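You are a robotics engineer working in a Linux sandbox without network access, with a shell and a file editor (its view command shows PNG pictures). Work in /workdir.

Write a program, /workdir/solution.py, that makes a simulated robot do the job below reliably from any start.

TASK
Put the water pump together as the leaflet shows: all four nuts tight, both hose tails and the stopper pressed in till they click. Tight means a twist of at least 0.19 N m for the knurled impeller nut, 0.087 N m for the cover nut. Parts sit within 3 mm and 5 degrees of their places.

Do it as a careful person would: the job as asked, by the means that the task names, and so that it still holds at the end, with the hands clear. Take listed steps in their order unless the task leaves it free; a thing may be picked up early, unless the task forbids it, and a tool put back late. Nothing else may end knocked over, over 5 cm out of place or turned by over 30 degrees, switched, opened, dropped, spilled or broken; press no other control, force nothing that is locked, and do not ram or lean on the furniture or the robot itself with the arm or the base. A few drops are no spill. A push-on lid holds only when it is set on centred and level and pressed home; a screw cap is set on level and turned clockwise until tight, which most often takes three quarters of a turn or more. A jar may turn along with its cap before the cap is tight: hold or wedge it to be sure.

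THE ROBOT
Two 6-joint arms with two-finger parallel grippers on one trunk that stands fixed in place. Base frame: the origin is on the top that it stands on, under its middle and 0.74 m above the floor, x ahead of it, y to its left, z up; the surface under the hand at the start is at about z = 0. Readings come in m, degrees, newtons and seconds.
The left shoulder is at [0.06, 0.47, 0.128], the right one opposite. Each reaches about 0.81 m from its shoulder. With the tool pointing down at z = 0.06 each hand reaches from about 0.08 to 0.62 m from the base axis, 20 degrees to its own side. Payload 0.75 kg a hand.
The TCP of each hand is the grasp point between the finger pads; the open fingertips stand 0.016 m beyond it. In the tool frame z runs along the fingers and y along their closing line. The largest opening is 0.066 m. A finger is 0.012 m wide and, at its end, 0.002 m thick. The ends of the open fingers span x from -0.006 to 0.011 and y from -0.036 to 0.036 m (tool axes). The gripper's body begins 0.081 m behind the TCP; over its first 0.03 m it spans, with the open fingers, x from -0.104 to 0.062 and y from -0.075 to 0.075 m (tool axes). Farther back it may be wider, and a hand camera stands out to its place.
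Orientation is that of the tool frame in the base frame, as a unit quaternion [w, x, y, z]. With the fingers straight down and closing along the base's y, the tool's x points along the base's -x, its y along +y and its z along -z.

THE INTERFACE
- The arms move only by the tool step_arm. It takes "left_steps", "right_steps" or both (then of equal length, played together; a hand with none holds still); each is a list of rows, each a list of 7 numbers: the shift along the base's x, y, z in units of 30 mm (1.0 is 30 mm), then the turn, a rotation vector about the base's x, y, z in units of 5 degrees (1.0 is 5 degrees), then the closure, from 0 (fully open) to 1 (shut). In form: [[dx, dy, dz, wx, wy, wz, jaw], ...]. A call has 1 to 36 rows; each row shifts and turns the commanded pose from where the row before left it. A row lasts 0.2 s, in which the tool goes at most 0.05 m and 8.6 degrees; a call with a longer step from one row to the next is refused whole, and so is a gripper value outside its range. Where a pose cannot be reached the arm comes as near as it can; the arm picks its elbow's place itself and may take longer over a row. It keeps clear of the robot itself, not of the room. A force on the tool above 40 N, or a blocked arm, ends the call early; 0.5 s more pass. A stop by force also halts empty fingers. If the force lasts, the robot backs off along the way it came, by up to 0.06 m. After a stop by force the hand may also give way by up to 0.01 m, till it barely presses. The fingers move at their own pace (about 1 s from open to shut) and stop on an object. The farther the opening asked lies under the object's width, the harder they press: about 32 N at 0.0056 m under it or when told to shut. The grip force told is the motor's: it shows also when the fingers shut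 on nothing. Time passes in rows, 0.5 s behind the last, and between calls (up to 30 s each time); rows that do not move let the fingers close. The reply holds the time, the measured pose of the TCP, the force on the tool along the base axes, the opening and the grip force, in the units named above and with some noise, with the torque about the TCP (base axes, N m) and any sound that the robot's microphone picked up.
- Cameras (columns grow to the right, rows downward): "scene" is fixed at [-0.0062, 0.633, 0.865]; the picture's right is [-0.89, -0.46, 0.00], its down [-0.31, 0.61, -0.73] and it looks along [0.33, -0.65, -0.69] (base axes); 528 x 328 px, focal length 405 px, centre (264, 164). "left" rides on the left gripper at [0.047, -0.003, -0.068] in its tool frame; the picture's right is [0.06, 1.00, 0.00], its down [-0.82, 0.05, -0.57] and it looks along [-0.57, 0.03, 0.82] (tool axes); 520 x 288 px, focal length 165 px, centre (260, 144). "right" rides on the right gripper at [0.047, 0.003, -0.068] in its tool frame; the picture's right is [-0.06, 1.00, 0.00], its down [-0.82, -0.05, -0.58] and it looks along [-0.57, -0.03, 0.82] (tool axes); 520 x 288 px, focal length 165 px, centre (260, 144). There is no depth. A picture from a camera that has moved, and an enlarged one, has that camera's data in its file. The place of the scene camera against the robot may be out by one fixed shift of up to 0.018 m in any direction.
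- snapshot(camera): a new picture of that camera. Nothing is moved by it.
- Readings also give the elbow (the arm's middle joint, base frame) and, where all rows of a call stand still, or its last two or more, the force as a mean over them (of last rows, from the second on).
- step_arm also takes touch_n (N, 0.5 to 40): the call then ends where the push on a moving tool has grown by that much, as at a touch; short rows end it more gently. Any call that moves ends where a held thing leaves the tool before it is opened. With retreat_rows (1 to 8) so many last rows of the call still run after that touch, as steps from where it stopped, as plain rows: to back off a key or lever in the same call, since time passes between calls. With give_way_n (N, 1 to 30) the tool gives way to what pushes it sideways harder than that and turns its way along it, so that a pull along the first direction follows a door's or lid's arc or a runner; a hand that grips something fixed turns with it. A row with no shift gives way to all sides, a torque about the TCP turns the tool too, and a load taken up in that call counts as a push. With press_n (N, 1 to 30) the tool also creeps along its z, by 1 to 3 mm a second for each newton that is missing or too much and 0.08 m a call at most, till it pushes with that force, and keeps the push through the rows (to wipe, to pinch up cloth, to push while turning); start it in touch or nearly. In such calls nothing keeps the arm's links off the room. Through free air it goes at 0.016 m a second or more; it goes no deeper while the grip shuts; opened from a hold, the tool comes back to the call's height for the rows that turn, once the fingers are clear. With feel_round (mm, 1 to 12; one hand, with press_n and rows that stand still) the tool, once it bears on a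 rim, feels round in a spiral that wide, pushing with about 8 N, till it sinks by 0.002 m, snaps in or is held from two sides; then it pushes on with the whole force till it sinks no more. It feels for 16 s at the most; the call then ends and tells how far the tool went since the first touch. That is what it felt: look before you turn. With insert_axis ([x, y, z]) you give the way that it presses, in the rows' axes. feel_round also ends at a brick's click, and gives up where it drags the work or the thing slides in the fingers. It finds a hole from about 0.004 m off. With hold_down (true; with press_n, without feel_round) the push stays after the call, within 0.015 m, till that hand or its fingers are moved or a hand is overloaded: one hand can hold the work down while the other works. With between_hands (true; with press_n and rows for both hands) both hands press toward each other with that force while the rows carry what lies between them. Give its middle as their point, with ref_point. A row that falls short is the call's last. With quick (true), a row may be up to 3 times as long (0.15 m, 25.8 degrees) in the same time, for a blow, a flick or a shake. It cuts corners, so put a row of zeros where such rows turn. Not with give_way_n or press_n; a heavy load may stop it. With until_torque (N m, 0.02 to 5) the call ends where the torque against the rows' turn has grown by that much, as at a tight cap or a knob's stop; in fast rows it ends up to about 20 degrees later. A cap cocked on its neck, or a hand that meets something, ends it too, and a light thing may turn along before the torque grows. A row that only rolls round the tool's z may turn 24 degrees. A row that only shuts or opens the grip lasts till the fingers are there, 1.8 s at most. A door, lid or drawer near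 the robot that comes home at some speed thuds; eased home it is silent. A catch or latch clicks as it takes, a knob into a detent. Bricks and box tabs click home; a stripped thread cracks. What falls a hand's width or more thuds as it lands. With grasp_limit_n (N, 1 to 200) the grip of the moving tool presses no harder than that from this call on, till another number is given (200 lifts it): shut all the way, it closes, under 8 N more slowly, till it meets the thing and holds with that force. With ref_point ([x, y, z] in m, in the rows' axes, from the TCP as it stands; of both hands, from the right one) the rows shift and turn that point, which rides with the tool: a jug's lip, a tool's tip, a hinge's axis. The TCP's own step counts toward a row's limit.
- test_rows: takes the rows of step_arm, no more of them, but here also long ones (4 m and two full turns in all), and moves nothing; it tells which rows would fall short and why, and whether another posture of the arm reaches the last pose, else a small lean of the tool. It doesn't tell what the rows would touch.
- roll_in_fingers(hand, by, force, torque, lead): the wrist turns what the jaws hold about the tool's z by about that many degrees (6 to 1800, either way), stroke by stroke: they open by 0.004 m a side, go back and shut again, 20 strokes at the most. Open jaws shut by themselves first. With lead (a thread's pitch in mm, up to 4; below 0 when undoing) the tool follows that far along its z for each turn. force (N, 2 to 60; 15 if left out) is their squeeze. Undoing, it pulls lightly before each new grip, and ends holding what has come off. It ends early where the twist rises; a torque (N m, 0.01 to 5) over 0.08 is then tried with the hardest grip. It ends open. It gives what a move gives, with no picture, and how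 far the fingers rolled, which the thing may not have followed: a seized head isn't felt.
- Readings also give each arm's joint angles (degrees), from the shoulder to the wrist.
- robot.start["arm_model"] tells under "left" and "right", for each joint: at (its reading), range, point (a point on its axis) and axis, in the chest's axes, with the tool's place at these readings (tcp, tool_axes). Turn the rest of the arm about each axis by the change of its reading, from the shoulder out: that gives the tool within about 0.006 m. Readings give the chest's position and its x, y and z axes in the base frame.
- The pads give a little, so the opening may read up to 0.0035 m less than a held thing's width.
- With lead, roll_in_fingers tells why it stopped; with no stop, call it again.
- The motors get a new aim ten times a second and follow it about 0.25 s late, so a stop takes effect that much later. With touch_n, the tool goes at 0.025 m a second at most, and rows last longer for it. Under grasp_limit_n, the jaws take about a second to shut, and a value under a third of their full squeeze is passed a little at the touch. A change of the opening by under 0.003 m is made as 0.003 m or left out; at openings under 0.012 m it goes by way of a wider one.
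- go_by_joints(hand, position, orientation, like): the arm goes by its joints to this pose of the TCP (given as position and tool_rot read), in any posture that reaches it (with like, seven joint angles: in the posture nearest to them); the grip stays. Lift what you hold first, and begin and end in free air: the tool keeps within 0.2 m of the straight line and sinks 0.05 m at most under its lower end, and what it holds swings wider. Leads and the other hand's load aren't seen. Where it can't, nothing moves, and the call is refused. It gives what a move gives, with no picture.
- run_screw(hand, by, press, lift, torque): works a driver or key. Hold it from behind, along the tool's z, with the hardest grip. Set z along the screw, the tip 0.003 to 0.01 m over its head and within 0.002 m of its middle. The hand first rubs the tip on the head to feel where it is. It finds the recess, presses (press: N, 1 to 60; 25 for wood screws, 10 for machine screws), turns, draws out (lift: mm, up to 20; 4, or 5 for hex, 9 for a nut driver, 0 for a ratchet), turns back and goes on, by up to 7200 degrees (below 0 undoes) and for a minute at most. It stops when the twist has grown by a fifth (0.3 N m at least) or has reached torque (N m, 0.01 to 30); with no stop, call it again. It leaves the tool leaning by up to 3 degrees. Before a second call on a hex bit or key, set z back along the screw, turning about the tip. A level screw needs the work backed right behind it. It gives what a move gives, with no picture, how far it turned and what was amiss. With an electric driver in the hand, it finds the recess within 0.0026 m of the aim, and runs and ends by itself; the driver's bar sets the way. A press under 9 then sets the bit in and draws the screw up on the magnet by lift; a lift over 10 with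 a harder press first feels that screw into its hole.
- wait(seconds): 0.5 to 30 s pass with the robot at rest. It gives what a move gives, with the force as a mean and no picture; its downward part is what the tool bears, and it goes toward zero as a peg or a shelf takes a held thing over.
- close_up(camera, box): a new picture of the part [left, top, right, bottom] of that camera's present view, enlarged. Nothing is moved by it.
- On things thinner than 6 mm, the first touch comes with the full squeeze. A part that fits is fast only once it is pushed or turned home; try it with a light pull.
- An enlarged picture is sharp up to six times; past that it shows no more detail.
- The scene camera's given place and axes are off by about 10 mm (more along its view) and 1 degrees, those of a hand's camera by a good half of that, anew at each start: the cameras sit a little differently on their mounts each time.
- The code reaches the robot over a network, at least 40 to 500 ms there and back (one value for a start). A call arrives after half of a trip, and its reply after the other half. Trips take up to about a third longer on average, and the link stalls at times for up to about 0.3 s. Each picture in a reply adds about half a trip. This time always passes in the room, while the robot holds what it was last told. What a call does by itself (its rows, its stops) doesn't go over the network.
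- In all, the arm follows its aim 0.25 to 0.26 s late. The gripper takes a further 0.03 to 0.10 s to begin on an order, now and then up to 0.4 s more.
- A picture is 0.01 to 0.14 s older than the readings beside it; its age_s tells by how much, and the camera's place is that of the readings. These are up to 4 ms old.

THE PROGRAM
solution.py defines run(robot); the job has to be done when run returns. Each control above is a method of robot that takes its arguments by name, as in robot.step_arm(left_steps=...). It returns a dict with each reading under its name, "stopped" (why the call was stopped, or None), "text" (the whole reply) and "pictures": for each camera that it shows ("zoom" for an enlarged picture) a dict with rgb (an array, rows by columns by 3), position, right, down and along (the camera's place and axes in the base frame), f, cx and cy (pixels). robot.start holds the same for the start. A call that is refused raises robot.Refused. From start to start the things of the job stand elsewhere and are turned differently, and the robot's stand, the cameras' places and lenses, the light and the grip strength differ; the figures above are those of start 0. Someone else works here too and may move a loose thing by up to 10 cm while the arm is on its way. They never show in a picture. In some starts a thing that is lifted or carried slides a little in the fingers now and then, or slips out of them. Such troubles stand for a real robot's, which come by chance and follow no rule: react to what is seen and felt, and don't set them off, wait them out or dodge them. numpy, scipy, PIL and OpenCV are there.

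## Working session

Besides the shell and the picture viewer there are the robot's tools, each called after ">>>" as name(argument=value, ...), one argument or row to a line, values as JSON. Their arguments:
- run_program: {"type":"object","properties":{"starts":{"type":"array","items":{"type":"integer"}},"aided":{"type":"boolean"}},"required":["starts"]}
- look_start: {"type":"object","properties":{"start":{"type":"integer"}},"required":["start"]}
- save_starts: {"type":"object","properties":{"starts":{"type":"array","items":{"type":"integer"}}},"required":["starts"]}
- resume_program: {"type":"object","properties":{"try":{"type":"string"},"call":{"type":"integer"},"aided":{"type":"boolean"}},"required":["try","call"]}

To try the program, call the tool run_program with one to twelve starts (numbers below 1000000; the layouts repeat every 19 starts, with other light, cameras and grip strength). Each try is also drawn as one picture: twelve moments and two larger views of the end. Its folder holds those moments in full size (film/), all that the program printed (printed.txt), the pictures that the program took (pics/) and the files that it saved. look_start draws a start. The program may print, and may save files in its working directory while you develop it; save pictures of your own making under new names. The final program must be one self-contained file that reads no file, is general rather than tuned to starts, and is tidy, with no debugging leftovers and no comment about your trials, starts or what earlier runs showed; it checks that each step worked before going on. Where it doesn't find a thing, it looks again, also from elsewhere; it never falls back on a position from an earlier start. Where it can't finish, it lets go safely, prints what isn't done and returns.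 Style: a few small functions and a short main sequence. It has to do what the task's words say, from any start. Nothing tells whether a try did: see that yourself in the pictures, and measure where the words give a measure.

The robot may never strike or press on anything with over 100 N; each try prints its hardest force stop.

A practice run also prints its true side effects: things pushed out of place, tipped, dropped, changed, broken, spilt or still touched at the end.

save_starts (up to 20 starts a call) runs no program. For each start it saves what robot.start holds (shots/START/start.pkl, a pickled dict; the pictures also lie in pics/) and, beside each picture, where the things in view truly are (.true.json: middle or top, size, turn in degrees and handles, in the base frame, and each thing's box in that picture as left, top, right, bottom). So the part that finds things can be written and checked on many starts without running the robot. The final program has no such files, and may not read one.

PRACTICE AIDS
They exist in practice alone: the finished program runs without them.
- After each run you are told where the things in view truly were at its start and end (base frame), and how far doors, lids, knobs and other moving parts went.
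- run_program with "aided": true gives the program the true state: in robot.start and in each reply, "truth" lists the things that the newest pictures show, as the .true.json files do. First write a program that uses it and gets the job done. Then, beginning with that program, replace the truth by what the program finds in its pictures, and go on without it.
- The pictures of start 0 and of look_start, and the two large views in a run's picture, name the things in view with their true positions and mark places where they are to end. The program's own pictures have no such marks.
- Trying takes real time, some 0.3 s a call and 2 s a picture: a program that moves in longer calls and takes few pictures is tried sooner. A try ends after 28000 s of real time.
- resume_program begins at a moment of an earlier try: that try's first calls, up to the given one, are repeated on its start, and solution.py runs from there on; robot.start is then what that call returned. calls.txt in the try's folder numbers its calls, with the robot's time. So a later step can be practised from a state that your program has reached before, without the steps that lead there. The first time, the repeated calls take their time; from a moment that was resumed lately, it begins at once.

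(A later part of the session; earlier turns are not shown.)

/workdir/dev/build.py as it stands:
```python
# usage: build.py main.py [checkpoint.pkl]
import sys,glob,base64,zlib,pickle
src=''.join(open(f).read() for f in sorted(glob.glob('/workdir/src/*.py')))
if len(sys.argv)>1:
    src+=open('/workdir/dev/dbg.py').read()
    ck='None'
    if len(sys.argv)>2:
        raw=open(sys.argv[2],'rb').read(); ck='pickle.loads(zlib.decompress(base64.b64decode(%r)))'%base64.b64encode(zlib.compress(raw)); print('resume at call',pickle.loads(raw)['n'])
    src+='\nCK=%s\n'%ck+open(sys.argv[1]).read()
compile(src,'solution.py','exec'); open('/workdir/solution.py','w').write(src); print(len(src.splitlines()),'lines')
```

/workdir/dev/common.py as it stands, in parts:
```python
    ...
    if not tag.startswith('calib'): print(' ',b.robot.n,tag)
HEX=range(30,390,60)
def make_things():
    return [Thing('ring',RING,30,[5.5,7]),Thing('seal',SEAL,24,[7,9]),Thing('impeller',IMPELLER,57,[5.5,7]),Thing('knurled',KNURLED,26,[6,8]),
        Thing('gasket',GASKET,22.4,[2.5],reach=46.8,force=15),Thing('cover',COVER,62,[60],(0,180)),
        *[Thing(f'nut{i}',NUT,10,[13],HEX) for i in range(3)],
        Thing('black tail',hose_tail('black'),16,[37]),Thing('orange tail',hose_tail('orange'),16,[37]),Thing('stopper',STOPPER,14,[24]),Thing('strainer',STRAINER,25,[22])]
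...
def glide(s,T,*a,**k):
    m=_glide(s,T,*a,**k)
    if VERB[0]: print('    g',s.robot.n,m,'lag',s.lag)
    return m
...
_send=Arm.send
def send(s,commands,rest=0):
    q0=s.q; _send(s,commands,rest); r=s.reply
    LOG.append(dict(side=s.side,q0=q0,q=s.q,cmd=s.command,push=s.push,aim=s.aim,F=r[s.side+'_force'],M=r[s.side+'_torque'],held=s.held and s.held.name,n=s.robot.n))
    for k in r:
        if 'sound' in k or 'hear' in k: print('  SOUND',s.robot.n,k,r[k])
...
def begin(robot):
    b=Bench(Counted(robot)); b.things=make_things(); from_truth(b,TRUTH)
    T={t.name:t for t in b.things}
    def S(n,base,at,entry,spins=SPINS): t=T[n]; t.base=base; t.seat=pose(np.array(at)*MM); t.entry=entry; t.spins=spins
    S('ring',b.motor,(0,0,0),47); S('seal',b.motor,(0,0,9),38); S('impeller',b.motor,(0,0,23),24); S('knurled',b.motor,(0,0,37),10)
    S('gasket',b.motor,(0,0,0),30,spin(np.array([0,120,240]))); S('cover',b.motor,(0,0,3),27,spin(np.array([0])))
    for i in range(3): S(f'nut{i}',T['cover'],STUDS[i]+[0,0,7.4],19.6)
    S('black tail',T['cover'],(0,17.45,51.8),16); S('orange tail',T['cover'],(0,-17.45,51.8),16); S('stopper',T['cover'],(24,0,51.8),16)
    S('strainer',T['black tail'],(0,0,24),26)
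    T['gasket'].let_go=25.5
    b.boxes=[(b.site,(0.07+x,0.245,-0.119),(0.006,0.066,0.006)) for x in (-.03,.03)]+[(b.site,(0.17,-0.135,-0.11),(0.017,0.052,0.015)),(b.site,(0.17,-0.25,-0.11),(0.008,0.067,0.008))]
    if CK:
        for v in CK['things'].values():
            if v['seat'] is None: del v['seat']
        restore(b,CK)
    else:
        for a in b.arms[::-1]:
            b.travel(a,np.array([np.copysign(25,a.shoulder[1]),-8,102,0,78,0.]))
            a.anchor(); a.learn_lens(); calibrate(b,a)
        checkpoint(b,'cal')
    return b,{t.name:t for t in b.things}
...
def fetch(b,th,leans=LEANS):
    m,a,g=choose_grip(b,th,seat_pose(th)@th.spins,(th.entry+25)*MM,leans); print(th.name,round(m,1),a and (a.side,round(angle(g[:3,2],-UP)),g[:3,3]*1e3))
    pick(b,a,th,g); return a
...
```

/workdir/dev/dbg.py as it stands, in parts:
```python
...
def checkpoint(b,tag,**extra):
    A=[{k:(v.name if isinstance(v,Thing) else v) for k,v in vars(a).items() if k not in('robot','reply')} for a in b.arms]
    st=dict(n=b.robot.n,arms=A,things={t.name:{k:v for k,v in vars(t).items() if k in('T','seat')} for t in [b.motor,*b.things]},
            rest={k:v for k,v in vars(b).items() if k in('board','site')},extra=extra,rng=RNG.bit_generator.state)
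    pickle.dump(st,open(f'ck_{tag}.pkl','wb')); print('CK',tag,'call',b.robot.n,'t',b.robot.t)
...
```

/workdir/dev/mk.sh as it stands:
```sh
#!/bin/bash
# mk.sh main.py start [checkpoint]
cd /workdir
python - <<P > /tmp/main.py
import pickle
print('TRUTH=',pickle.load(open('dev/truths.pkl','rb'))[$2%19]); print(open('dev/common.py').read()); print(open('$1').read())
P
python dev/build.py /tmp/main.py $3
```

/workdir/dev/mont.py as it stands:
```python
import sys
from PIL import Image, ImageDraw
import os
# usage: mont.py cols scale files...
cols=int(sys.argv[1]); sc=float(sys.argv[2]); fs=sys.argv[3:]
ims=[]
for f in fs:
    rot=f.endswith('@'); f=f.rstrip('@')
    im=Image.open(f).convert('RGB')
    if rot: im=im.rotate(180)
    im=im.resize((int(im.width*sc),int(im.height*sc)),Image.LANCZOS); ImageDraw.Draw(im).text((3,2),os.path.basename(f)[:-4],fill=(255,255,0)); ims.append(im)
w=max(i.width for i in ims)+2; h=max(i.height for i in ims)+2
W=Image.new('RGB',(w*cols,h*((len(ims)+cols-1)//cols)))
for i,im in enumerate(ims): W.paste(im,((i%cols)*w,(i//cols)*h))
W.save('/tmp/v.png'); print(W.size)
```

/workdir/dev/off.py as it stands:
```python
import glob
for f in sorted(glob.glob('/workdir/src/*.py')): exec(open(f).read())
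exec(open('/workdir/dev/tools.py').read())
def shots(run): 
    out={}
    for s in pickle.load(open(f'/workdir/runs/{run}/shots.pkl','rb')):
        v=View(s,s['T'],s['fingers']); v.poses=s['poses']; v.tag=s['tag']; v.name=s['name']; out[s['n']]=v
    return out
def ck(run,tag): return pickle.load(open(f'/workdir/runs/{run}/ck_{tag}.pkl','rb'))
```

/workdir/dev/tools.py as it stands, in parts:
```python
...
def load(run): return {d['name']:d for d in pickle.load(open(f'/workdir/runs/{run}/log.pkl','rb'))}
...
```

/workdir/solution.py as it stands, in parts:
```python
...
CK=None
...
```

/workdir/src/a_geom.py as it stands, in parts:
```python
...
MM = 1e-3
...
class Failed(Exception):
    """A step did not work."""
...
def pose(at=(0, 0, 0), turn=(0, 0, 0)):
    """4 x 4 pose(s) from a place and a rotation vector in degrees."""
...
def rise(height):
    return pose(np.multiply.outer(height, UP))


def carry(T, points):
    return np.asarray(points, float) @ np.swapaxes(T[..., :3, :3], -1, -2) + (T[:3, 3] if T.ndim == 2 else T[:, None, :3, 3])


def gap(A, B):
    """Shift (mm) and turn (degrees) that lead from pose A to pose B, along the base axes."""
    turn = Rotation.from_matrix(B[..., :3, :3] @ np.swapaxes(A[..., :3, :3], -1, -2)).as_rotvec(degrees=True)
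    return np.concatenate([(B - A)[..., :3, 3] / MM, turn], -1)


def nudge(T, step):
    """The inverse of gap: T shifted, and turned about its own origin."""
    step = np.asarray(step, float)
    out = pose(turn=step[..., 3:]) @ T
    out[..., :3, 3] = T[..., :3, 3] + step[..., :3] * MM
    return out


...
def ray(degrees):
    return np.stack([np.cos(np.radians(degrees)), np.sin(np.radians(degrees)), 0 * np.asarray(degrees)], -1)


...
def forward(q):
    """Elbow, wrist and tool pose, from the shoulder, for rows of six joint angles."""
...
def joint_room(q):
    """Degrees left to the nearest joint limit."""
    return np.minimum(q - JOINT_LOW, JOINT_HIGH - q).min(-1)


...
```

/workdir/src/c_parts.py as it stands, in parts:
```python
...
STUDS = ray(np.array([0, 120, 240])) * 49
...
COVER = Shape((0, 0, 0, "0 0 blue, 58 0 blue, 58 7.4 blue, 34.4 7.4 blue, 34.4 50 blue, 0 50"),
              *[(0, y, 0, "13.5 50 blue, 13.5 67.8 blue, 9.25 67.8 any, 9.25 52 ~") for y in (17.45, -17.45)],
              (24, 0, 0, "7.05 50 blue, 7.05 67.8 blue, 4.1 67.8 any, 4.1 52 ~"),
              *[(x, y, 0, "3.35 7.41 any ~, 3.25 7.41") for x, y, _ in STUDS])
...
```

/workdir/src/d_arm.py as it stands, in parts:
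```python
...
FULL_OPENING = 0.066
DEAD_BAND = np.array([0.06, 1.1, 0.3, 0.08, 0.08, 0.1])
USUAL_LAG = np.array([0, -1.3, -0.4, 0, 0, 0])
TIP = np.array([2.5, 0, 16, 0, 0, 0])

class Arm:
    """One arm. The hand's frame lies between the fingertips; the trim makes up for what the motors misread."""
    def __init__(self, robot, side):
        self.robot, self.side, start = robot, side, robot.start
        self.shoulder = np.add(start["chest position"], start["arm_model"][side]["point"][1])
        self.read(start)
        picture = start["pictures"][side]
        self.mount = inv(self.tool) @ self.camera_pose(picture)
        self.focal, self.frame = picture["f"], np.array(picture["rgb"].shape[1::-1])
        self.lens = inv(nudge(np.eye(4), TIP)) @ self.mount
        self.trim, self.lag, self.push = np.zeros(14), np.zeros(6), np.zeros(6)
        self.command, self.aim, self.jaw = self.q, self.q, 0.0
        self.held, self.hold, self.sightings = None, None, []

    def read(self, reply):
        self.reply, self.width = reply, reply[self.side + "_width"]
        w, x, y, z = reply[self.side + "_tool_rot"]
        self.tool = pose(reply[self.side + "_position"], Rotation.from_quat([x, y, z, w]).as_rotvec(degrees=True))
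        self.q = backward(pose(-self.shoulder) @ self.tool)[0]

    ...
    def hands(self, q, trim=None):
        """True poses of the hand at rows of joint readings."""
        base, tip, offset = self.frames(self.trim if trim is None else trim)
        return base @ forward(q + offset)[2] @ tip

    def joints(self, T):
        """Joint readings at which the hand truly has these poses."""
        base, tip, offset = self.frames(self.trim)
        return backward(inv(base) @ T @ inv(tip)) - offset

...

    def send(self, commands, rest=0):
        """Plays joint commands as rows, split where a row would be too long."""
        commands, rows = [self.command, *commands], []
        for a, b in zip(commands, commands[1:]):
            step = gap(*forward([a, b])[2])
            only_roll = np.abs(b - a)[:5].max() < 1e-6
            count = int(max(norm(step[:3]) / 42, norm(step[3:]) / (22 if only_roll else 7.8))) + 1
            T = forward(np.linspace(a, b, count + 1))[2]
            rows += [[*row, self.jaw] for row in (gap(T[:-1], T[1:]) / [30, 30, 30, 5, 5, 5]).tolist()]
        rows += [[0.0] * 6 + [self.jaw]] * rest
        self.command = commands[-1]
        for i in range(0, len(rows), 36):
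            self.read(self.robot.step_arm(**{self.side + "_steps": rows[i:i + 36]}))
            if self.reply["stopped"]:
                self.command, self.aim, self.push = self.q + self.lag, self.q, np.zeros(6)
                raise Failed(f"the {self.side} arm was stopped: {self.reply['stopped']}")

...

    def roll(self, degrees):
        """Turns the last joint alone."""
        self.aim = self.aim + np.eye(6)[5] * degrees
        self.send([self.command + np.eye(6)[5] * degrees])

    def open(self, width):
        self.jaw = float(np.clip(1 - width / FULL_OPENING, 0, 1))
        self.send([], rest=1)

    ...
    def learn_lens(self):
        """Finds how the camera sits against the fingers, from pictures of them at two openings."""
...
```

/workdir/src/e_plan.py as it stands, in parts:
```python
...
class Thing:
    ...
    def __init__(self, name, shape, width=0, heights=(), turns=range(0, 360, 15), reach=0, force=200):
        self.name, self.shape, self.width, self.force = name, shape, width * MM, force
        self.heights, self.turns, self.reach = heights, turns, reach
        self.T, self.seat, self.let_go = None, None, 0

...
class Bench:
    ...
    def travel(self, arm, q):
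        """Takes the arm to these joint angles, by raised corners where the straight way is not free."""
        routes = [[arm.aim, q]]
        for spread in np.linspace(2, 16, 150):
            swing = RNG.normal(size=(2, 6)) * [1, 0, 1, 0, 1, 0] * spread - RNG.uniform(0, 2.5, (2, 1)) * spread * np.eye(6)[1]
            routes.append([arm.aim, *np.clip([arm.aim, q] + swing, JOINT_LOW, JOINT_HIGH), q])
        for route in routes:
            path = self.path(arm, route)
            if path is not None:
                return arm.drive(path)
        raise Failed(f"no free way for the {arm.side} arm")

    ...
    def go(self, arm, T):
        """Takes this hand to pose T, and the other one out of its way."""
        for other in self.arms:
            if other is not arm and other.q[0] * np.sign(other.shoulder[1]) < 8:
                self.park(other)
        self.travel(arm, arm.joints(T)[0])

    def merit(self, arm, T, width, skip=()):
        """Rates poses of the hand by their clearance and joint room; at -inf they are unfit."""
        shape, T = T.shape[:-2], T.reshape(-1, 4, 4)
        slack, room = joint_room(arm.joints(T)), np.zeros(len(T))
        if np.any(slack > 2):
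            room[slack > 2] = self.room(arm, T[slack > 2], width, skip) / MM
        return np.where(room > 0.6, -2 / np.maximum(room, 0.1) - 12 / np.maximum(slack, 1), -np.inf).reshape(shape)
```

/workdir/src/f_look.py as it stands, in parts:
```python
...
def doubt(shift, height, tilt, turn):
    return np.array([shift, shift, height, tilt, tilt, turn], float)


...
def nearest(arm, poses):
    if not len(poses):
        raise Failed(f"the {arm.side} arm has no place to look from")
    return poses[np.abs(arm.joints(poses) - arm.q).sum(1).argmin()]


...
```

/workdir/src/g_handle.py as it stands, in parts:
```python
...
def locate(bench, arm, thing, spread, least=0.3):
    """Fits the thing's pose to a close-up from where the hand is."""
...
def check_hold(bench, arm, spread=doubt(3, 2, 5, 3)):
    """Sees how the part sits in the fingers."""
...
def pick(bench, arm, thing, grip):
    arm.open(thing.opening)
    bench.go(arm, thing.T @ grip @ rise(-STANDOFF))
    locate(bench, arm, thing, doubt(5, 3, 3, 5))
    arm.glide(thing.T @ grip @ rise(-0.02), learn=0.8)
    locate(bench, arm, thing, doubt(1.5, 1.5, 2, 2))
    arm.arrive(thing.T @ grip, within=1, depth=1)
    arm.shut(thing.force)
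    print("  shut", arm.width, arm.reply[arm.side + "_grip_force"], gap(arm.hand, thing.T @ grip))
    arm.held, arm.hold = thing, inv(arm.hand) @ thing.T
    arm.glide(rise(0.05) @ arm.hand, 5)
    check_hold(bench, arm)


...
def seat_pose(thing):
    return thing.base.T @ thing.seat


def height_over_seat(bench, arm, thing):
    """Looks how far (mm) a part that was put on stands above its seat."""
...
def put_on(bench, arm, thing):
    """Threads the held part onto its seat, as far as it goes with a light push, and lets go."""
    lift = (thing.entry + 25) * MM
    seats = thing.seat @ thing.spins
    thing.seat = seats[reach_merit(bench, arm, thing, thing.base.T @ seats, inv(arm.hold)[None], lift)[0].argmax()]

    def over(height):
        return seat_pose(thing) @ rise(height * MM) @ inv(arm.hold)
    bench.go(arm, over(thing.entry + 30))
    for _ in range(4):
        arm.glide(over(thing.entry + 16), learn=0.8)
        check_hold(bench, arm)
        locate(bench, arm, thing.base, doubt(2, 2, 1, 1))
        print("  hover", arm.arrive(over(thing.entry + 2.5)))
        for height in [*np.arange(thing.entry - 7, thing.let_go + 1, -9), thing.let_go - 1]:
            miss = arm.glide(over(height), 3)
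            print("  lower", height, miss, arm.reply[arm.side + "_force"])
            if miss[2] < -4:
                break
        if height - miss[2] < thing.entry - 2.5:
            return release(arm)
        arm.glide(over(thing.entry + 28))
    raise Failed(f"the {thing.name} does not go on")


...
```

```bash
cd /workdir && cat > dev/lagfit.py <<'E'
exec(open('dev/off.py').read())
def feats(q):
    e,w,T=forward(q); u=ray(q[0])
    return np.array([e[0]@u,(w[0]-e[0])@u,(T[0,:3,3]-w[0])@u])
for j in (0,1,2,3,4):
 for run in (0,19,38):
  D=pickle.load(open(f'runs/031_start{run}/log.pkl','rb'))
  for side in ('left','right'):
    X=[];Y=[]
    for l in D[1:]:
        if l['side']!=side or abs(l['q'][j]-l['q0'][j])<1.5: continue
        f=feats(l['q']); g={1:f@[1.6,1.2,.6],2:f@[0,1.2,.6]}.get(j,f[2]); s=np.sign(l['push'][j])
        X.append([g,s,s*g,1,*f]); Y.append((l['cmd']-l['q'])[j])
    X=np.array(X);Y=np.array(Y); out=[]
    for cols in ([0,1,2,3],[4,5,6,1,2]):
        r=least_squares(lambda c:X[:,cols]@c-Y,np.zeros(len(cols)),loss='soft_l1',f_scale=.2)
        out+=[r.x,np.percentile(np.abs(r.fun),[50,90,100])]
    if j in(1,2) or run==0: print(j,run,side[0],len(Y),*out)
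E
python dev/lagfit.py
```

```text
0 0 l 31 [-0.26  0.28  0.14 -0.2 ] [0.1  0.27 1.04] [-0.08 -0.66 -0.29  0.28  0.14] [0.1  0.27 1.02]
0 0 r 31 [0.11 0.04 1.52 0.15] [0.25 0.4  1.42] [-1.19  0.49  0.55  0.    1.9 ] [0.17 0.38 1.25]
1 0 l 47 [-2.34  0.51  0.84  0.21] [0.14 0.33 0.79] [-3.6  -2.12 -0.95  0.51  0.84] [0.12 0.32 0.8 ]
1 0 r 45 [-1.41  0.27  1.38 -0.01] [0.12 0.46 0.79] [-2.29 -1.77 -0.64  0.27  1.38] [0.13 0.45 0.79]
1 19 l 45 [-1.88  0.36  1.13 -0.07] [0.1  0.23 0.73] [-3.08 -2.39 -2.06  0.37  1.09] [0.09 0.21 0.72]
1 19 r 47 [-1.39  0.11  1.73  0.08] [0.15 0.44 1.59] [-2.29 -1.49 -0.38  0.1   1.73] [0.17 0.43 1.59]
1 38 l 48 [-2.25  0.48  0.93  0.21] [0.11 0.28 0.44] [-3.56 -2.   -1.12  0.49  0.93] [0.12 0.26 0.44]
1 38 r 47 [-1.16  0.37  1.1  -0.02] [0.14 0.5  1.99] [-1.83 -1.45 -0.77  0.37  1.1 ] [0.13 0.5  1.98]
2 0 l 61 [-2.56 -0.29  1.93  0.72] [0.14 0.32 0.57] [-0.26 -0.61 -1.87 -0.3   1.97] [0.14 0.32 0.59]
2 0 r 61 [-2.19  0.36  0.41  0.53] [0.16 0.55 5.99] [-2.06 -0.85 -1.64  0.24  0.58] [0.17 0.49 5.45]
2 19 l 61 [ 0.06  0.32  0.25 -0.19] [0.11 0.31 0.45] [-0.09 -0.58 -0.01  0.33  0.23] [0.11 0.3  0.43]
2 19 r 61 [-2.61  0.72 -0.45  0.45] [0.16 0.54 4.44] [-2.58 -1.7  -2.14  0.18  0.87] [0.13 0.41 3.73]
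2 38 l 61 [ 0.29  0.63 -0.44 -0.43] [0.11 0.34 0.54] [-0.39 -1.1  -0.17  0.59 -0.37] [0.13 0.34 0.51]
2 38 r 61 [-1.44  0.44  0.13  0.35] [0.17 0.51 5.46] [-2.25 -0.32 -2.17 -0.24  1.77] [0.18 0.49 4.87]
3 0 l 35 [ 1.48  0.22  1.35 -0.04] [0.11 0.32 0.41] [-0.11 -0.11  1.4   0.22  1.39] [0.11 0.33 0.4 ]
3 0 r 39 [-0.51  0.29 -0.64  0.02] [0.14 0.53 0.68] [ 0.18  0.06 -0.53  0.29 -0.59] [0.15 0.56 0.65]
4 0 l 61 [ 0.33  0.26  0.69 -0.25] [0.12 0.36 0.61] [ 0.65 -0.87  0.85  0.26  0.74] [0.12 0.37 0.64]
4 0 r 61 [-0.98  0.25  0.49 -0.25] [0.21 0.57 3.22] [ 1.11 -0.84 -1.4   0.25  0.08] [0.21 0.53 3.  ]
```

```bash
cd /workdir && python - <<'E'
exec(open('dev/off.py').read())
c=ck('027_start0','kput'); a=Arm.__new__(Arm); vars(a).update(c['arms'][1]); print(a.lag)
for l in pickle.load(open('runs/029_start0/log.pkl','rb'))[:22]:
    print(l['n'],a.hands(l['q'])[0][:3,3]*1e3,'err',gap(a.hands(l['q'])[0],a.hands(l['aim'])[0])[:3],'cmd-q',(l['cmd']-l['q'])[:3],'lag',(l['cmd']-l['aim']-l['push'])[:3],l['F'])
E
```

```text
[-0.05 -1.54 -0.07 -0.06 -0.13 -0.14]
184 [ 330.18 -149.77  229.83] err [ 0.84  1.68 -2.71] cmd-q [-0.1  -2.01 -0.7 ] lag [-0.05 -1.54 -0.07] [0.4, -0.3, -5.7]
185 [ 330.92 -150.91  224.19] err [ 1.06  0.28 -0.49] cmd-q [-0.35 -0.48  0.38] lag [-0.05 -1.54 -0.07] [0.7, 0.4, 4.0]
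186 [ 332.19 -151.37  206.52] err [-0.2   0.73 -2.81] cmd-q [-0.11 -2.26  0.24] lag [-0.05 -1.54 -0.07] [7.9, 9.9, 4.4]
187 [ 331.97 -151.37  184.42] err [ 0.01  0.73 -0.71] cmd-q [-0.14 -1.92 -0.22] lag [-0.05 -1.24 -0.06] [7.2, 9.0, 4.5]
188 [ 331.8  -150.94  200.52] err [ 0.18  0.31 -2.81] cmd-q [-0.21 -1.67 -0.67] lag [-0.07 -0.94 -0.38] [-2.9, -2.5, -5.8]
189 [ 332.45 -149.66  190.01] err [-0.46 -0.98 -6.3 ] cmd-q [-0.11 -1.63  0.54] lag [-0.07 -0.94 -0.38] [6.3, 5.3, 4.1]
190 [ 331.79 -150.8   200.31] err [ 0.2   0.17 -2.6 ] cmd-q [-0.13 -1.35 -0.32] lag [-0.06 -0.65  0.05] [-4.6, -5.8, -6.1]
191 [ 331.1  -151.29  185.  ] err [ 0.88  0.65 -1.29] cmd-q [-0.15 -1.37  0.06] lag [-0.06 -0.65  0.05] [5.9, 6.3, 4.4]
192 [ 331.02 -151.44  199.19] err [ 0.97  0.81 -1.48] cmd-q [-0.11 -1.1  -0.7 ] lag [-0.08 -0.38 -0.15] [-5.2, -5.7, -5.6]
193 [ 331.07 -151.12  187.3 ] err [ 0.91  0.48 -3.59] cmd-q [-0.19 -1.12  0.32] lag [-0.08 -0.38 -0.15] [3.6, 5.0, 4.2]
194 [ 330.9  -151.48  198.69] err [ 1.08  0.84 -0.98] cmd-q [-0.17 -0.91 -0.59] lag [-0.11 -0.13 -0.03] [-5.8, -7.3, -5.5]
195 [ 331.93 -150.65  186.71] err [ 0.05  0.01 -3.  ] cmd-q [-0.19 -0.85  0.31] lag [-0.11 -0.13 -0.03] [3.1, 3.3, 3.3]
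197 [ 325.44 -145.31  185.9 ] err [ 0.17 -0.17 -2.2 ] cmd-q [-0.22 -0.87  0.19] lag [-0.11 -0.13 -0.03] [4.3, 4.0, 5.5]
198 [ 325.45 -145.3   185.9 ] err [ 0.16 -0.19 -2.2 ] cmd-q [-0.22 -0.87  0.19] lag [-0.11 -0.13 -0.03] [0.2, 0.9, 0.3]
199 [ 331.15 -150.96  184.19] err [ 0.83  0.33 -0.48] cmd-q [-0.13 -0.78 -0.25] lag [-0.11 -0.13 -0.03] [0.6, 2.7, 2.4]
200 [ 331.18 -150.72  183.99] err [ 0.8   0.08 -0.88] cmd-q [-0.16 -0.55 -0.11] lag [-0.12  0.14  0.  ] [2.0, 3.4, 4.3]
202 [ 326.3  -145.84  183.5 ] err [-0.69  0.36 -0.39] cmd-q [-0.06 -0.76  0.1 ] lag [-0.12  0.14  0.  ] [2.8, 2.2, 6.8]
203 [ 325.91 -145.56  183.41] err [-0.3   0.08 -0.31] cmd-q [-0.04 -0.7  -0.02] lag [-0.12  0.14  0.  ] [3.1, 3.1, 4.3]
204 [ 331.53 -151.02  183.49] err [ 0.45  0.38 -0.38] cmd-q [-0.14 -0.72  0.04] lag [-0.12  0.14  0.  ] [-1.3, -0.2, 1.2]
205 [ 331.79 -151.2   183.5 ] err [ 0.2   0.56 -0.99] cmd-q [-0.15 -0.69  0.11] lag [-0.12  0.14  0.  ] [-1.2, -1.2, 1.3]
207 [ 325.55 -145.51  182.71] err [ 0.06  0.03 -0.21] cmd-q [-0.05 -0.78  0.08] lag [-0.12  0.14  0.  ] [0.4, 0.1, -0.4]
208 [ 325.04 -145.82  182.71] err [ 0.57  0.33 -0.2 ] cmd-q [-0.06 -0.84  0.17] lag [-0.12  0.14  0.  ] [-3.0, -4.1, -2.1]
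```

```bash
cd /workdir && python - <<'E'
s=open('src/d_arm.py').read()
s=s.replace('''DEAD_BAND = np.array([0.06, 1.1, 0.3, 0.08, 0.08, 0.1])
USUAL_LAG = np.array([0, -1.3, -0.4, 0, 0, 0])
''','''USUAL_SAG = np.array([0, -1.7, -0.3, 0, 0, 0])
USUAL_FRICTION = np.array([0.08, 1.15, 0.35, 0.1, 0.1, 0.1])
''')
s=s.replace('''        self.trim, self.lag, self.push = np.zeros(14), np.zeros(6), np.zeros(6)
        self.command, self.aim, self.jaw = self.q, self.q, 0.0
''','''        self.trim, self.sag, self.friction = np.zeros(14), USUAL_SAG, USUAL_FRICTION
        self.command, self.aim, self.bias, self.way = self.q, self.q, np.zeros(6), np.zeros(6)
        self.jaw, self.adrift = 0.0, True
''')
a=s.index('    def send(self'); b=s.index('    def roll(self')
s=s[:a]+'''    def send(self, commands, rest=0, **options):
        """Plays joint commands as rows, split where a row would be too long."""
        commands, rows = [self.command, *commands], []
        for a, b in zip(commands, commands[1:]):
            step = gap(*forward([a, b])[2])
            only_roll = np.abs(b - a)[:5].max() < 1e-6
            count = int(max(norm(step[:3]) / 42, norm(step[3:]) / (22 if only_roll else 7.8))) + 1
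            T = forward(np.linspace(a, b, count + 1))[2]
            rows += [[*row, self.jaw] for row in (gap(T[:-1], T[1:]) / [30, 30, 30, 5, 5, 5]).tolist()]
        rows += [[0.0] * 6 + [self.jaw]] * rest
        self.command = commands[-1]
        for i in range(0, len(rows), 36):
            self.read(self.robot.step_arm(**{self.side + "_steps": rows[i:i + 36]}, **options))
            if self.reply["stopped"]:
                self.aim, self.bias, self.way, self.adrift = self.q, np.zeros(6), np.zeros(6), True
                self.command = self.lead(self.q)
                raise Failed(f"the {self.side} arm was stopped: {self.reply['stopped']}")

    def anchor(self):
        """Rows only tell steps; this sets the commanded pose itself, so that it is known. Needs free air."""
        T = pose(self.shoulder) @ forward(self.command)[2][0]
        x, y, z, w = Rotation.from_matrix(T[:3, :3]).as_quat().tolist()
        self.read(self.robot.go_by_joints(hand=self.side, position=T[:3, 3].tolist(), orientation=[w, x, y, z],
                                          like=list(self.reply[self.side + "_joint angles"])))
        self.adrift = False

    @staticmethod
    def load(q):
        """How the joints' sag and friction scale: the shoulder's grow as the arm stretches."""
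        elbow, wrist, T = forward(q)
        lever = np.hypot(*(0.4 * elbow + 0.6 * wrist + 0.6 * T[:, :3, 3])[0, :2])
        return np.array([[1, lever, 1, 1, 1, 1], [1, lever + 0.3, 1, 1, 1, 1]])

    def lead(self, q):
        """The command that brings the joints to q against gravity, and against friction the way they move."""
        return q + self.bias + (self.load(q) * [self.sag, self.way * self.friction]).sum(0)

    def drive(self, path, learn=False):
        """Leads the joints along the path. In free air, learns their sag and friction from the error left."""
        commands, turned, run = [], self.aim, np.zeros(6)
        for q in path:
            moved = np.abs(q - turned) > 0.08
            way = np.where(moved, np.sign(q - turned), self.way)
            run = run * (way == self.way) + moved * np.abs(q - turned)
            self.way, turned = way, np.where(moved, q, turned)
            commands.append(self.lead(q))
        self.aim = path[-1]
        self.send(commands)
        if learn:
            step = 0.15 * np.clip(self.aim + self.bias - self.q, -1, 1) * (run > 1.5) * [0, 1, 1, 0, 0, 0] / self.load(self.q)
            self.sag, self.friction = self.sag + step[0], self.friction + 0.5 * self.way * step[1]

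    def glide(self, T, pace=4, learn=False):
        """Moves the hand straight to pose T by at most so many mm a row; gives what is left of the way."""
        start = self.hands(self.aim)[0]
        step = gap(start, T)
        count = int(max(norm(step[:3]), 3 * norm(step[3:])) / pace) + 1
        path = self.joints(np.array([nudge(start, step * (i + 1) / count) for i in range(count)]))
        if joint_room(path).min() < -3 or np.abs(np.diff([self.aim, *path], axis=0)).max() > 40:
            raise Failed(f"the {self.side} arm does not reach")
        self.drive(path, learn)
        return gap(self.hand, T)

    def arrive(self, T, point=np.eye(4), within=0.35, depth=1.2):
        """Glides to pose T, and steers a point that rides with the hand exactly to its place.

        The big joints stick in small moves, so the wrist mends a miss sideways, and the elbow one in height."""
        self.glide(T, 3)
        for _ in range(6):
            at, *moved = self.hands(self.q + np.r_[[np.zeros(6)], np.eye(6) * 0.1]) @ point
            miss, high = gap(at, T @ point), abs(gap(at, T @ point)[2]) > depth
            if norm(miss[:2]) < within and not high:
                break
            free, weight = slice(2 if high else 3, 6), np.array([1, 1, high, 0.05, 0.05, 0.5])
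            step = np.zeros(6)
            step[free] = np.linalg.lstsq((gap(at, np.array(moved)) * 10 * weight)[free].T, miss * weight)[0]
            self.bias, self.way = np.clip(self.bias + step, -2.5, 2.5), np.where(np.abs(step) > 0.04, np.sign(step), self.way)
            self.send([self.lead(self.aim)])
        return gap(self.hand @ point, T @ point)

    def relax(self):
        """Commands the joints to where they are, so that the hand does not push."""
        self.aim, self.bias, self.way = self.q, np.zeros(6), np.zeros(6)
        self.send([self.lead(self.q)])

'''+s[b:]
open('src/d_arm.py','w').write(s)
s=open('src/e_plan.py').read()
s=s.replace('''                return arm.drive(path)
''','''                arm.bias = np.zeros(6)
                arm.drive(path, learn=not arm.adrift)
                return arm.anchor() if arm.adrift else None
''')
open('src/e_plan.py','w').write(s)
s=open('src/g_handle.py').read()
s=s.replace("learn=0.8","learn=True").replace("arm.arrive(thing.T @ grip, within=1, depth=1)","print('  at', arm.arrive(thing.T @ grip, within=0.7, depth=1))")
s=s.replace("arm.arrive(over(thing.entry + 2.5))","arm.arrive(over(thing.entry + 3), arm.hold, depth=2)")
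s=s.replace("locate(bench, arm, thing, doubt(1.5, 1.5, 2, 2))","locate(bench, arm, thing, doubt(3, 2, 2, 2))")
open('src/g_handle.py','w').write(s)
s=open('dev/common.py').read()
s=s.replace("'lag',s.lag","'bias',s.bias").replace("def send(s,commands,rest=0):","def send(s,commands,rest=0,**k):").replace("_send(s,commands,rest)","_send(s,commands,rest,**k)").replace("push=s.push","push=s.way,bias=s.bias,sag=s.sag,fr=s.friction")
s=s.replace("a.anchor(); a.learn_lens()","a.learn_lens()")
open('dev/common.py','w').write(s)
E
cat > dev/m8.py <<'E'
def main(b,T):
    for n in ('impeller','knurled'): T[n].T=seat_pose(T[n])
    th=T['gasket']; a=fetch(b,th); checkpoint(b,'gpick'); put_on(b,a,th); a.glide(rise(0.05)@a.hand,5); height_over_seat(b,a,th); checkpoint(b,'gasket')
    th=T['cover']; a=fetch(b,th); checkpoint(b,'cpick'); put_on(b,a,th); a.glide(rise(0.05)@a.hand,5); height_over_seat(b,a,th); checkpoint(b,'cover')
E
dev/mk.sh dev/m8.py 0 runs/029_start0/ck_knurl.pkl
```

```text
resume at call 323
989 lines
```

>>> resume_program(
  try="029_start0",
  call=323,
)

```text
start 0: the program ran to its end; ended at 557 s after 41 calls; force stops 0; side effects: wet end cover is still touched; picture: runs/032_start0/film.png
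truly, at the start (base frame, m): ceramic seal ring middle [0.312, 0.094, 0.016], turned -84.0 degrees; sprung shaft seal middle [0.438, 0.002, 0.019], turned -85.0 degrees; brass impeller middle [0.202, 0.141, 0.019], turned 12.0 degrees; pump gasket middle [0.4, 0.095, 0.026], turned -90.0 degrees; pump cover middle [0.364, -0.424, 0.046], turned -46.0 degrees; inlet strainer middle [0.369, -0.277, 0.028], turned 25.0 degrees; knurled impeller nut middle [0.48, -0.179, 0.018], turned 180.0 degrees; cover nut middle [0.282, 0.016, 0.017], turned -177.0 degrees; cover nut middle [0.422, -0.238, 0.017], turned -177.0 degrees; cover nut middle [0.495, -0.133, 0.017], turned -176.0 degrees; black hose tail middle [0.17, -0.347, 0.014], turned 62.0 degrees; orange hose tail middle [0.491, -0.069, 0.026], turned 33.0 degrees; priming stopper middle [0.203, -0.145, 0.019], turned 133.0 degrees; pump motor middle [0.33, -0.15, 0.098], turned -90.0 degrees; pump work board middle [0.475, -0.15, 0.006], turned -90.0 degrees; nut driver middle [0.5, -0.35, 0.027], turned -90.0 degrees
truly, at the end (base frame, m): pump gasket middle [0.33, -0.151, 0.139], turned -90.0 degrees; pump cover middle [0.332, -0.15, 0.209], turned -90.0 degrees; inlet strainer middle [0.369, -0.277, 0.028], turned 25.0 degrees; cover nut middle [0.282, 0.016, 0.017], turned -174.0 degrees; black hose tail middle [0.17, -0.347, 0.014], turned 62.0 degrees; orange hose tail middle [0.491, -0.069, 0.026], turned 34.0 degrees; priming stopper middle [0.203, -0.145, 0.019], turned 133.0 degrees; pump motor middle [0.33, -0.15, 0.098], turned -90.0 degrees; pump work board middle [0.475, -0.15, 0.006], turned -90.0 degrees; gasket rest middle [0.4, 0.095, 0.018], turned -90.0 degrees; nut driver middle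 [0.5, -0.35, 0.027], turned -90.0 degrees; pump leaflet middle [0.644, -0.02, 0.145], turned -90.0 degrees
gasket -6.5 ('right', 30, array([ 13.1, -44.9,   0.8]))
  328 gasket 0.95 [-3.6  2.  -0.6 -0.2 -0.1  0.5]
  330 gasket 0.95 [ 0.1  0.4  0.   0.  -0.   0. ]
  at [-0.2  0.6  0.3  0.4  0.1  0.1]
  shut 0.0198 12.5 [-0.9 -0.2 -0.8  0.4  0.2  0.1]
  336 gasket 0.94 [ 0.3 -0.1  0.2 -0.1  0.2 -0.1]
CK gpick call 336 t 508.9
  339 gasket 0.92 [-0.6  0.1 -0.4  0.6  0.   0.1]
  340 motor 0.93 [ 0.   0.1 -0.1 -0.1  0.2  0.1]
  hover [ 0.2  0.2 -0.7  0.8 -0.3  0.2]
  lower 24.5 [ 0.1  0.8 -2.7  0.6 -0.1  0.1] [0.5, 1.8, 4.2]
  350 gasket seat 0.90 [-0.4 -1.   0.4 -0.2 -0.1 -0.6]
CK gasket call 350 t 527.7
cover -2.6 ('right', 0, array([ 0.,  0., 56.]))
  354 cover 0.80 [ 1.8  1.9  0.6  0.2 -0.1  0.2]
  356 cover 0.81 [-0.2  0.1 -0.1 -0.1  0.1 -0. ]
  at [-0.3  0.6  0.9  0.1 -0.2  0.2]
  shut 0.0618 32.2 [-0.2  0.4  1.2 -0.  -0.2  0.2]
  360 cover 0.81 [ 0.3  0.2  0.   0.1 -0.2 -0.1]
CK cpick call 360 t 548.7
  363 cover 0.79 [ 0.5  0.2 -0.4  0.  -0.  -0. ]
  364 motor 0.00 [0. 0. 0. 0. 0. 0.]
ack (most recent call last):
  File "solution.py", line 967, in run
    try: main(*begin(robot))
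         ~~~~^^^^^^^^^^^^^^^
  File "solution.py", line 988, in main
    th=T['cover']; a=fetch(b,th); checkpoint(b,'cpick'); put_on(b,a,th); a.glide(rise(0.05)@a.hand,5); height_over_seat(b,a,th); checkpoint(b,'cover')
                                                         ~~~~~~^^^^^^^^
  File "solution.py", line 825, in put_on
    locate(bench, arm, thing.base, doubt(2, 2, 1, 1))
    ~~~~~~^^^^^^^^^^^^^^^^^^^^^^^^^^^^^^^^^^^^^^^^^^^
  File "solution.py", line 738, in locate
    raise Failed(f"the {thing.name} is not where it should be")
<run_path>.Failed: the motor is not where it should be
```

```bash
cd /workdir/runs/032_start0 && python ../../dev/mont.py 3 0.9 s0336* s0339* s0340* s0350* s0354* s0363*
```

```text
(1410, 522)
```

View /tmp/v.png

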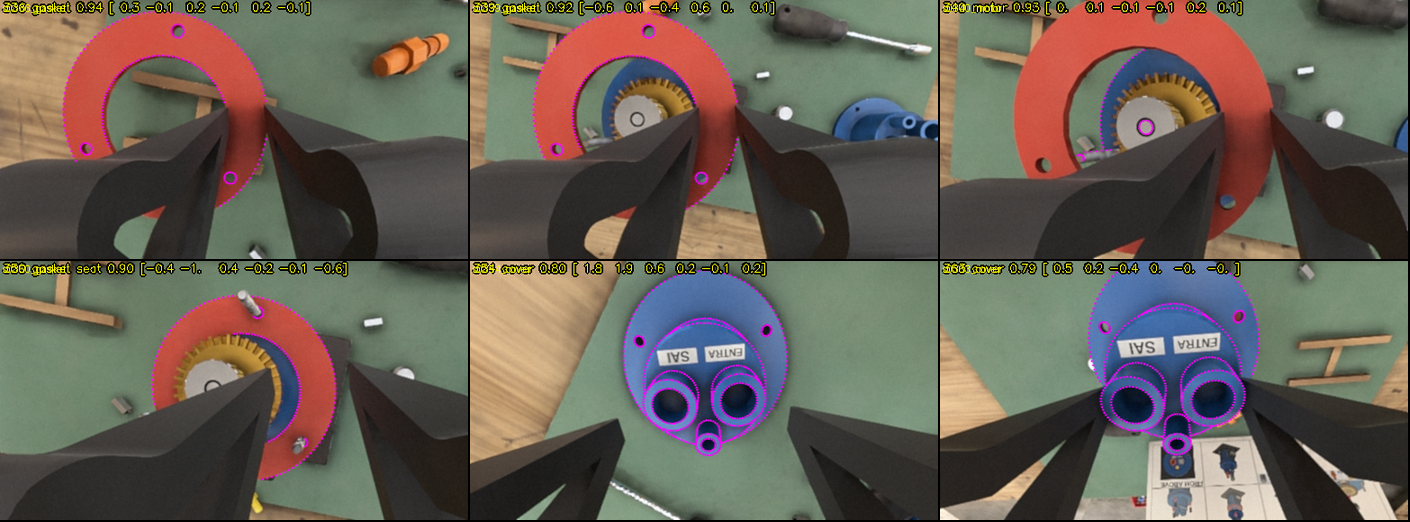

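```bash
cd /workdir && python - <<'E'
s=open('src/g_handle.py').read()
s=s.replace('''    bench.go(arm, over(thing.entry + 30))
    for _ in range(4):
        arm.glide(over(thing.entry + 16), learn=True)
        check_hold(bench, arm)
        locate(bench, arm, thing.base, doubt(2, 2, 1, 1))
''','''    for _ in range(4):
        if thing.shape is COVER:
            above = over(thing.entry + 35)
            aside = pose(ray(np.arange(0, 360, 20)) * 0.11) @ above
            seen = carry(inv(aside @ arm.lens), [thing.base.middle])[:, 0]
            aside = aside[(bench.merit(arm, aside, arm.width) > -np.inf) & (np.abs(seen[:, 1] / seen[:, 2]) < 0.5)]
            bench.go(arm, nearest(arm, aside))
            locate(bench, arm, thing.base, doubt(3, 2, 1, 1))
        bench.go(arm, over(thing.entry + 30))
        arm.glide(over(thing.entry + 16), learn=True)
        check_hold(bench, arm)
        if thing.shape is not COVER:
            locate(bench, arm, thing.base, doubt(2, 2, 1, 1))
''')
s=s.replace("if height - miss[2] < thing.entry - 2.5:","if height - miss[2] < thing.entry - thing.bite:")
s=s.replace("        arm.glide(over(thing.entry + 28))\n","        arm.glide(over(thing.entry + 30))\n")
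open('src/g_handle.py','w').write(s)
s=open('src/e_plan.py').read()
s=s.replace("self.T, self.seat, self.let_go = None, None, 0","self.T, self.seat, self.let_go, self.bite = None, None, 0, 2.5")
open('src/e_plan.py','w').write(s)
s=open('dev/common.py').read()
s=s.replace("    if CK:\n","    for n in ('nut0','nut1','nut2','knurled'): T[n].bite=-1; T[n].let_go=T[n].entry-3\n    if CK:\n").replace("HEX=range(30,390,60)","HEX=range(0,360,30)").replace("NUT,10,[13]","NUT,11.5,[11]")
open('dev/common.py','w').write(s)
E
cat > dev/m8.py <<'E'
def main(b,T):
    th=T['cover']; a=b.arms[1]; put_on(b,a,th); a.glide(rise(0.05)@a.hand,5); height_over_seat(b,a,th); checkpoint(b,'cover')
    T['nut1'].seat=pose((STUDS[2]+[0,0,7.4])*MM)
    th=T['nut1']; a=fetch(b,th); checkpoint(b,'npick'); put_on(b,a,th); a.glide(rise(0.03)@a.hand,5); height_over_seat(b,a,th); checkpoint(b,'nput')
E
dev/mk.sh dev/m8.py 0 runs/032_start0/ck_cpick.pkl
```

```text
resume at call 360
998 lines
```

>>> resume_program(
  try="032_start0",
  call=360,
)

```text
start 0: the program ran to its end; ended at 601 s after 37 calls; force stops 0; side effects: none; picture: runs/033_start0/film.png
truly, at the start (base frame, m): ceramic seal ring middle [0.312, 0.094, 0.016], turned -84.0 degrees; sprung shaft seal middle [0.438, 0.002, 0.019], turned -85.0 degrees; brass impeller middle [0.202, 0.141, 0.019], turned 12.0 degrees; pump gasket middle [0.4, 0.095, 0.026], turned -90.0 degrees; pump cover middle [0.364, -0.424, 0.046], turned -46.0 degrees; inlet strainer middle [0.369, -0.277, 0.028], turned 25.0 degrees; knurled impeller nut middle [0.48, -0.179, 0.018], turned 180.0 degrees; cover nut middle [0.282, 0.016, 0.017], turned -177.0 degrees; cover nut middle [0.422, -0.238, 0.017], turned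 -177.0 degrees; cover nut middle [0.495, -0.133, 0.017], turned -176.0 degrees; black hose tail middle [0.17, -0.347, 0.014], turned 62.0 degrees; orange hose tail middle [0.491, -0.069, 0.026], turned 33.0 degrees; priming stopper middle [0.203, -0.145, 0.019], turned 133.0 degrees; pump motor middle [0.33, -0.15, 0.098], turned -90.0 degrees; pump work board middle [0.475, -0.15, 0.006], turned -90.0 degrees; nut driver middle [0.5, -0.35, 0.027], turned -90.0 degrees
truly, at the end (base frame, m): pump gasket middle [0.33, -0.151, 0.139], turned -90.0 degrees; pump cover middle [0.331, -0.149, 0.174], turned -90.0 degrees; inlet strainer middle [0.369, -0.277, 0.028], turned 25.0 degrees; cover nut middle [0.282, 0.016, 0.017], turned -174.0 degrees; cover nut middle [0.422, -0.238, 0.017], turned -174.0 degrees; black hose tail middle [0.17, -0.347, 0.014], turned 62.0 degrees; orange hose tail middle [0.491, -0.069, 0.026], turned 34.0 degrees; priming stopper middle [0.203, -0.145, 0.019], turned 133.0 degrees; nut driver middle [0.5, -0.35, 0.027], turned -90.0 degrees; pump work board middle [0.475, -0.15, 0.006], turned -90.0 degrees; pump motor middle [0.33, -0.15, 0.098], turned -90.0 degrees; pump leaflet middle [0.644, -0.02, 0.145], turned -90.0 degrees; gasket rest middle [0.4, 0.095, 0.018], turned -90.0 degrees
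  362 motor 0.81 [ 0.7  1.7 -1.2  0.9 -0.6  0.6]
  365 cover 0.81 [ 0.7  0.2 -0.2 -0.  -0.1  0. ]
  hover [-0.4 -1.  -1.8  0.2 -0.   0.1]
  lower 20 [-1.  -0.6 -8.8 -0.3  0.6 -0. ] [8.9, 10.0, 7.5]
  376 motor 0.88 [-1.  -1.7  0.6 -0.4  0.1 -0.5]
  379 cover 0.80 [-1.1 -0.1 -0.3 -0.2  1.5  0. ]
  hover [-0.6 -1.5 -1.7  0.2 -0.  -0. ]
  lower 20 [-0.  -0.7 -1.   0.5 -0.3 -0.1] [8.3, 11.0, 0.1]
  lower 11 [-0.4 -1.3 -2.1  0.5 -0.3 -0.1] [8.6, 10.4, -0.9]
  lower 2 [-0.2 -1.2 -1.9  0.5 -0.3 -0.1] [8.4, 11.3, 0.0]
  lower -1 [-0.4 -1.2 -2.3  0.5 -0.3 -0.1] [8.1, 10.8, -1.0]
  394 cover seat 0.77 [ 0.5  0.8  0.9 -0.3  0.3  0.1]
CK cover call 394 t 593.2
nut1 -5.9 ('right', 55, array([ 0.,  0., 11.]))
  397 nut1 0.17 [-1.2  3.6 -1.6  0.6 -0.2  0.1]
e "solution.py", line 976, in run
    try: main(*begin(robot))
         ~~~~^^^^^^^^^^^^^^^
  File "solution.py", line 997, in main
    th=T['nut1']; a=fetch(b,th); checkpoint(b,'npick'); put_on(b,a,th); a.glide(rise(0.03)@a.hand,5); height_over_seat(b,a,th); checkpoint(b,'nput')
                    ~~~~~^^^^^^
  File "solution.py", line 982, in fetch
    pick(b,a,th,g); return a
    ~~~~^^^^^^^^^^
  File "solution.py", line 776, in pick
    locate(bench, arm, thing, doubt(5, 3, 3, 5))
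    ~~~~~~^^^^^^^^^^^^^^^^^^^^^^^^^^^^^^^^^^^^^^
  File "solution.py", line 738, in locate
    raise Failed(f"the {thing.name} is not where it should be")
<run_path>.Failed: the nut1 is not where it should be
```

```bash
cd /workdir && cat > dev/showlog.py <<'E'
exec(open('dev/off.py').read())
run,ckr,tag,n0,n1=sys.argv[1:6]
c=ck(ckr,tag)
A={}
for d in c['arms']:
    a=Arm.__new__(Arm); vars(a).update(d); A[d['side']]=a
for l in pickle.load(open(f'runs/{run}/log.pkl','rb')):
    if int(n0)<=l['n']<=int(n1):
        a=A[l['side']]
        print(l['n'],'err',gap(a.hands(l['q'])[0],a.hands(l['aim'])[0])[:3],'q-aim',(l['q']-l['aim'])[:5],'bias',l['bias'][2:5],'cmd-q',(l['cmd']-l['q'])[:5],l['F'])
E
python dev/showlog.py 033_start0 033_start0 cover 363 390; cd runs/033_start0; python ../../dev/mont.py 2 1.2 s0362* s0376* s0394* s0397*
```

```text
363 err [-0.38  0.51  6.61] q-aim [-0.12  0.65  0.36  0.06  0.14] bias [0. 0. 0.] cmd-q [ 0.2  -0.72 -1.17  0.04 -0.24] [-7.5, -9.4, -10.1]
364 err [ 0.32 -0.78  6.89] q-aim [0.07 0.82 0.18 0.06 0.16] bias [0. 0. 0.] cmd-q [ 0.01 -2.83 -0.21  0.04 -0.26] [9.3, 12.0, 0.5]
366 err [ 0.47 -0.49  8.  ] q-aim [ 0.08  0.75  0.49  0.03 -0.12] bias [0. 0. 0.] cmd-q [ 0.   -2.76 -0.56  0.07  0.02] [10.8, 11.1, 0.8]
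367 err [ 0.54 -0.5   0.11] q-aim [ 0.1   0.65 -0.89 -0.01  1.04] bias [-1.54 -0.15  1.18] cmd-q [-0.02 -2.66 -1.55 -0.24  0.25] [0.2, -0.4, -10.3]
368 err [-0.53 -1.65 -2.07] q-aim [ 0.15  0.72 -1.42 -0.13  1.1 ] bias [-1.54 -0.3   1.03] cmd-q [-0.07 -2.74 -1.02 -0.28 -0.17] [-0.7, -1.0, -11.3]
369 err [-0.6   0.44  0.33] q-aim [ 0.12  0.48 -0.62 -0.44  0.72] bias [-1.14 -0.42  0.95] cmd-q [-0.04 -2.5  -0.6  -0.08  0.12] [8.7, 11.5, -0.6]
370 err [-0.03 -0.2   0.62] q-aim [ 0.11  0.55 -0.65 -0.18  0.75] bias [-1.14 -0.17  0.84] cmd-q [-0.03 -2.56 -0.57  0.11 -0.01] [7.1, 8.2, -0.7]
371 err [ 0.06 -0.35  2.02] q-aim [ 0.09  0.45 -0.25 -0.11  0.36] bias [-1.14 -0.16  0.74] cmd-q [-0.01 -2.47 -0.97  0.05  0.29] [10.0, 10.6, 1.2]
372 err [-0.48 -1.13 -1.77] q-aim [ 0.08  0.41 -0.93 -0.07  0.66] bias [-1.53 -0.19  1.02] cmd-q [-0.   -2.43 -1.51 -0.03  0.46] [-1.6, -1.1, -11.5]
373 err [-0.99 -0.65 -8.76] q-aim [ 0.11 -0.11 -1.52 -0.31  0.99] bias [-1.53 -0.19  1.02] cmd-q [-0.03 -1.9  -0.09  0.21 -0.07] [8.9, 10.0, 7.5]
374 err [-0.17 -0.54 -1.73] q-aim [ 0.11  0.27 -0.72 -0.16  0.53] bias [-1.53 -0.19  1.02] cmd-q [-0.03 -0.48 -1.71  0.06  0.59] [-8.5, -10.0, -12.9]
375 err [-1.11 -0.34  4.42] q-aim [-0.04  0.19  0.58 -0.14 -0.48] bias [0. 0. 0.] cmd-q [-0.04 -0.43 -1.48  0.04  0.58] [-5.0, -9.4, -12.4]
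377 err [0.19 0.16 3.33] q-aim [ 0.07  0.17  0.41 -0.13 -0.13] bias [0. 0. 0.] cmd-q [ 0.01 -0.42 -0.53  0.03  0.03] [1.7, 1.0, -0.8]
378 err [-0.48 -0.94  5.1 ] q-aim [ 0.12  0.77 -0.1  -0.17  0.19] bias [0. 0. 0.] cmd-q [-0.04 -2.81 -0.11  0.07 -0.29] [9.9, 11.3, 1.7]
380 err [-1.14 -0.22  7.59] q-aim [-0.2   0.92  0.16  0.19  0.02] bias [0. 0. 0.] cmd-q [ 0.28 -2.95 -0.35 -0.29 -0.12] [10.1, 12.3, 0.1]
381 err [-0.05 -0.08  0.4 ] q-aim [-0.05  0.84 -1.1   0.1   1.29] bias [-1.46  0.12  1.29] cmd-q [ 0.13 -2.86 -1.41  0.12  0.1 ] [0.9, 0.2, -11.2]
382 err [ 0.21 -1.02 -1.59] q-aim [ 0.08  0.74 -1.35  0.06  1.32] bias [-1.46  0.1   1.1 ] cmd-q [ 0.   -2.77 -1.16  0.13 -0.32] [0.3, 0.0, -10.0]
383 err [-0.97 -2.68 -2.38] q-aim [ 0.05  0.67 -1.39  0.16  0.77] bias [-1.46 -0.09  1.1 ] cmd-q [ 0.03 -2.69 -1.12 -0.35  0.22] [5.0, 7.3, -3.8]
384 err [0.07 0.84 2.21] q-aim [ 0.01  0.58 -0.4  -0.15  0.79] bias [-1.   -0.33  1.26] cmd-q [ 0.07 -2.61 -0.79 -0.28  0.57] [9.5, 12.5, 0.1]
385 err [ 0.05  0.59 -0.49] q-aim [ 0.    0.49 -0.78 -0.1   1.02] bias [-1.43 -0.19  1.3 ] cmd-q [ 0.08 -2.51 -1.7   0.    0.38] [-1.4, -0.5, -11.4]
386 err [-0.62 -1.63 -1.68] q-aim [ 0.12  0.51 -1.04 -0.08  0.68] bias [-1.43 -0.1   1.04] cmd-q [-0.04 -2.54 -1.44  0.08  0.26] [2.5, 2.3, -7.1]
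387 err [-0.02 -0.72 -0.99] q-aim [ 0.12  0.58 -1.   -0.12  0.99] bias [-1.43 -0.1   1.04] cmd-q [-0.04 -2.6  -0.62  0.11 -0.04] [8.3, 11.0, 0.1]
388 err [-0.37 -1.31 -2.09] q-aim [ 0.13  0.72 -1.4  -0.12  1.25] bias [-1.43 -0.1   1.04] cmd-q [-0.05 -2.74 -0.22  0.11 -0.31] [8.6, 10.4, -0.9]
389 err [-0.23 -1.2  -1.89] q-aim [ 0.14  0.66 -1.28 -0.11  1.19] bias [-1.43 -0.1   1.04] cmd-q [-0.06 -2.68 -0.34  0.11 -0.25] [8.4, 11.3, 0.0]
390 err [-0.42 -1.2  -2.29] q-aim [ 0.12  0.67 -1.38 -0.11  1.27] bias [-1.43 -0.1   1.04] cmd-q [-0.04 -2.7  -0.24  0.11 -0.33] [8.1, 10.8, -1.0]
(1252, 694)
```

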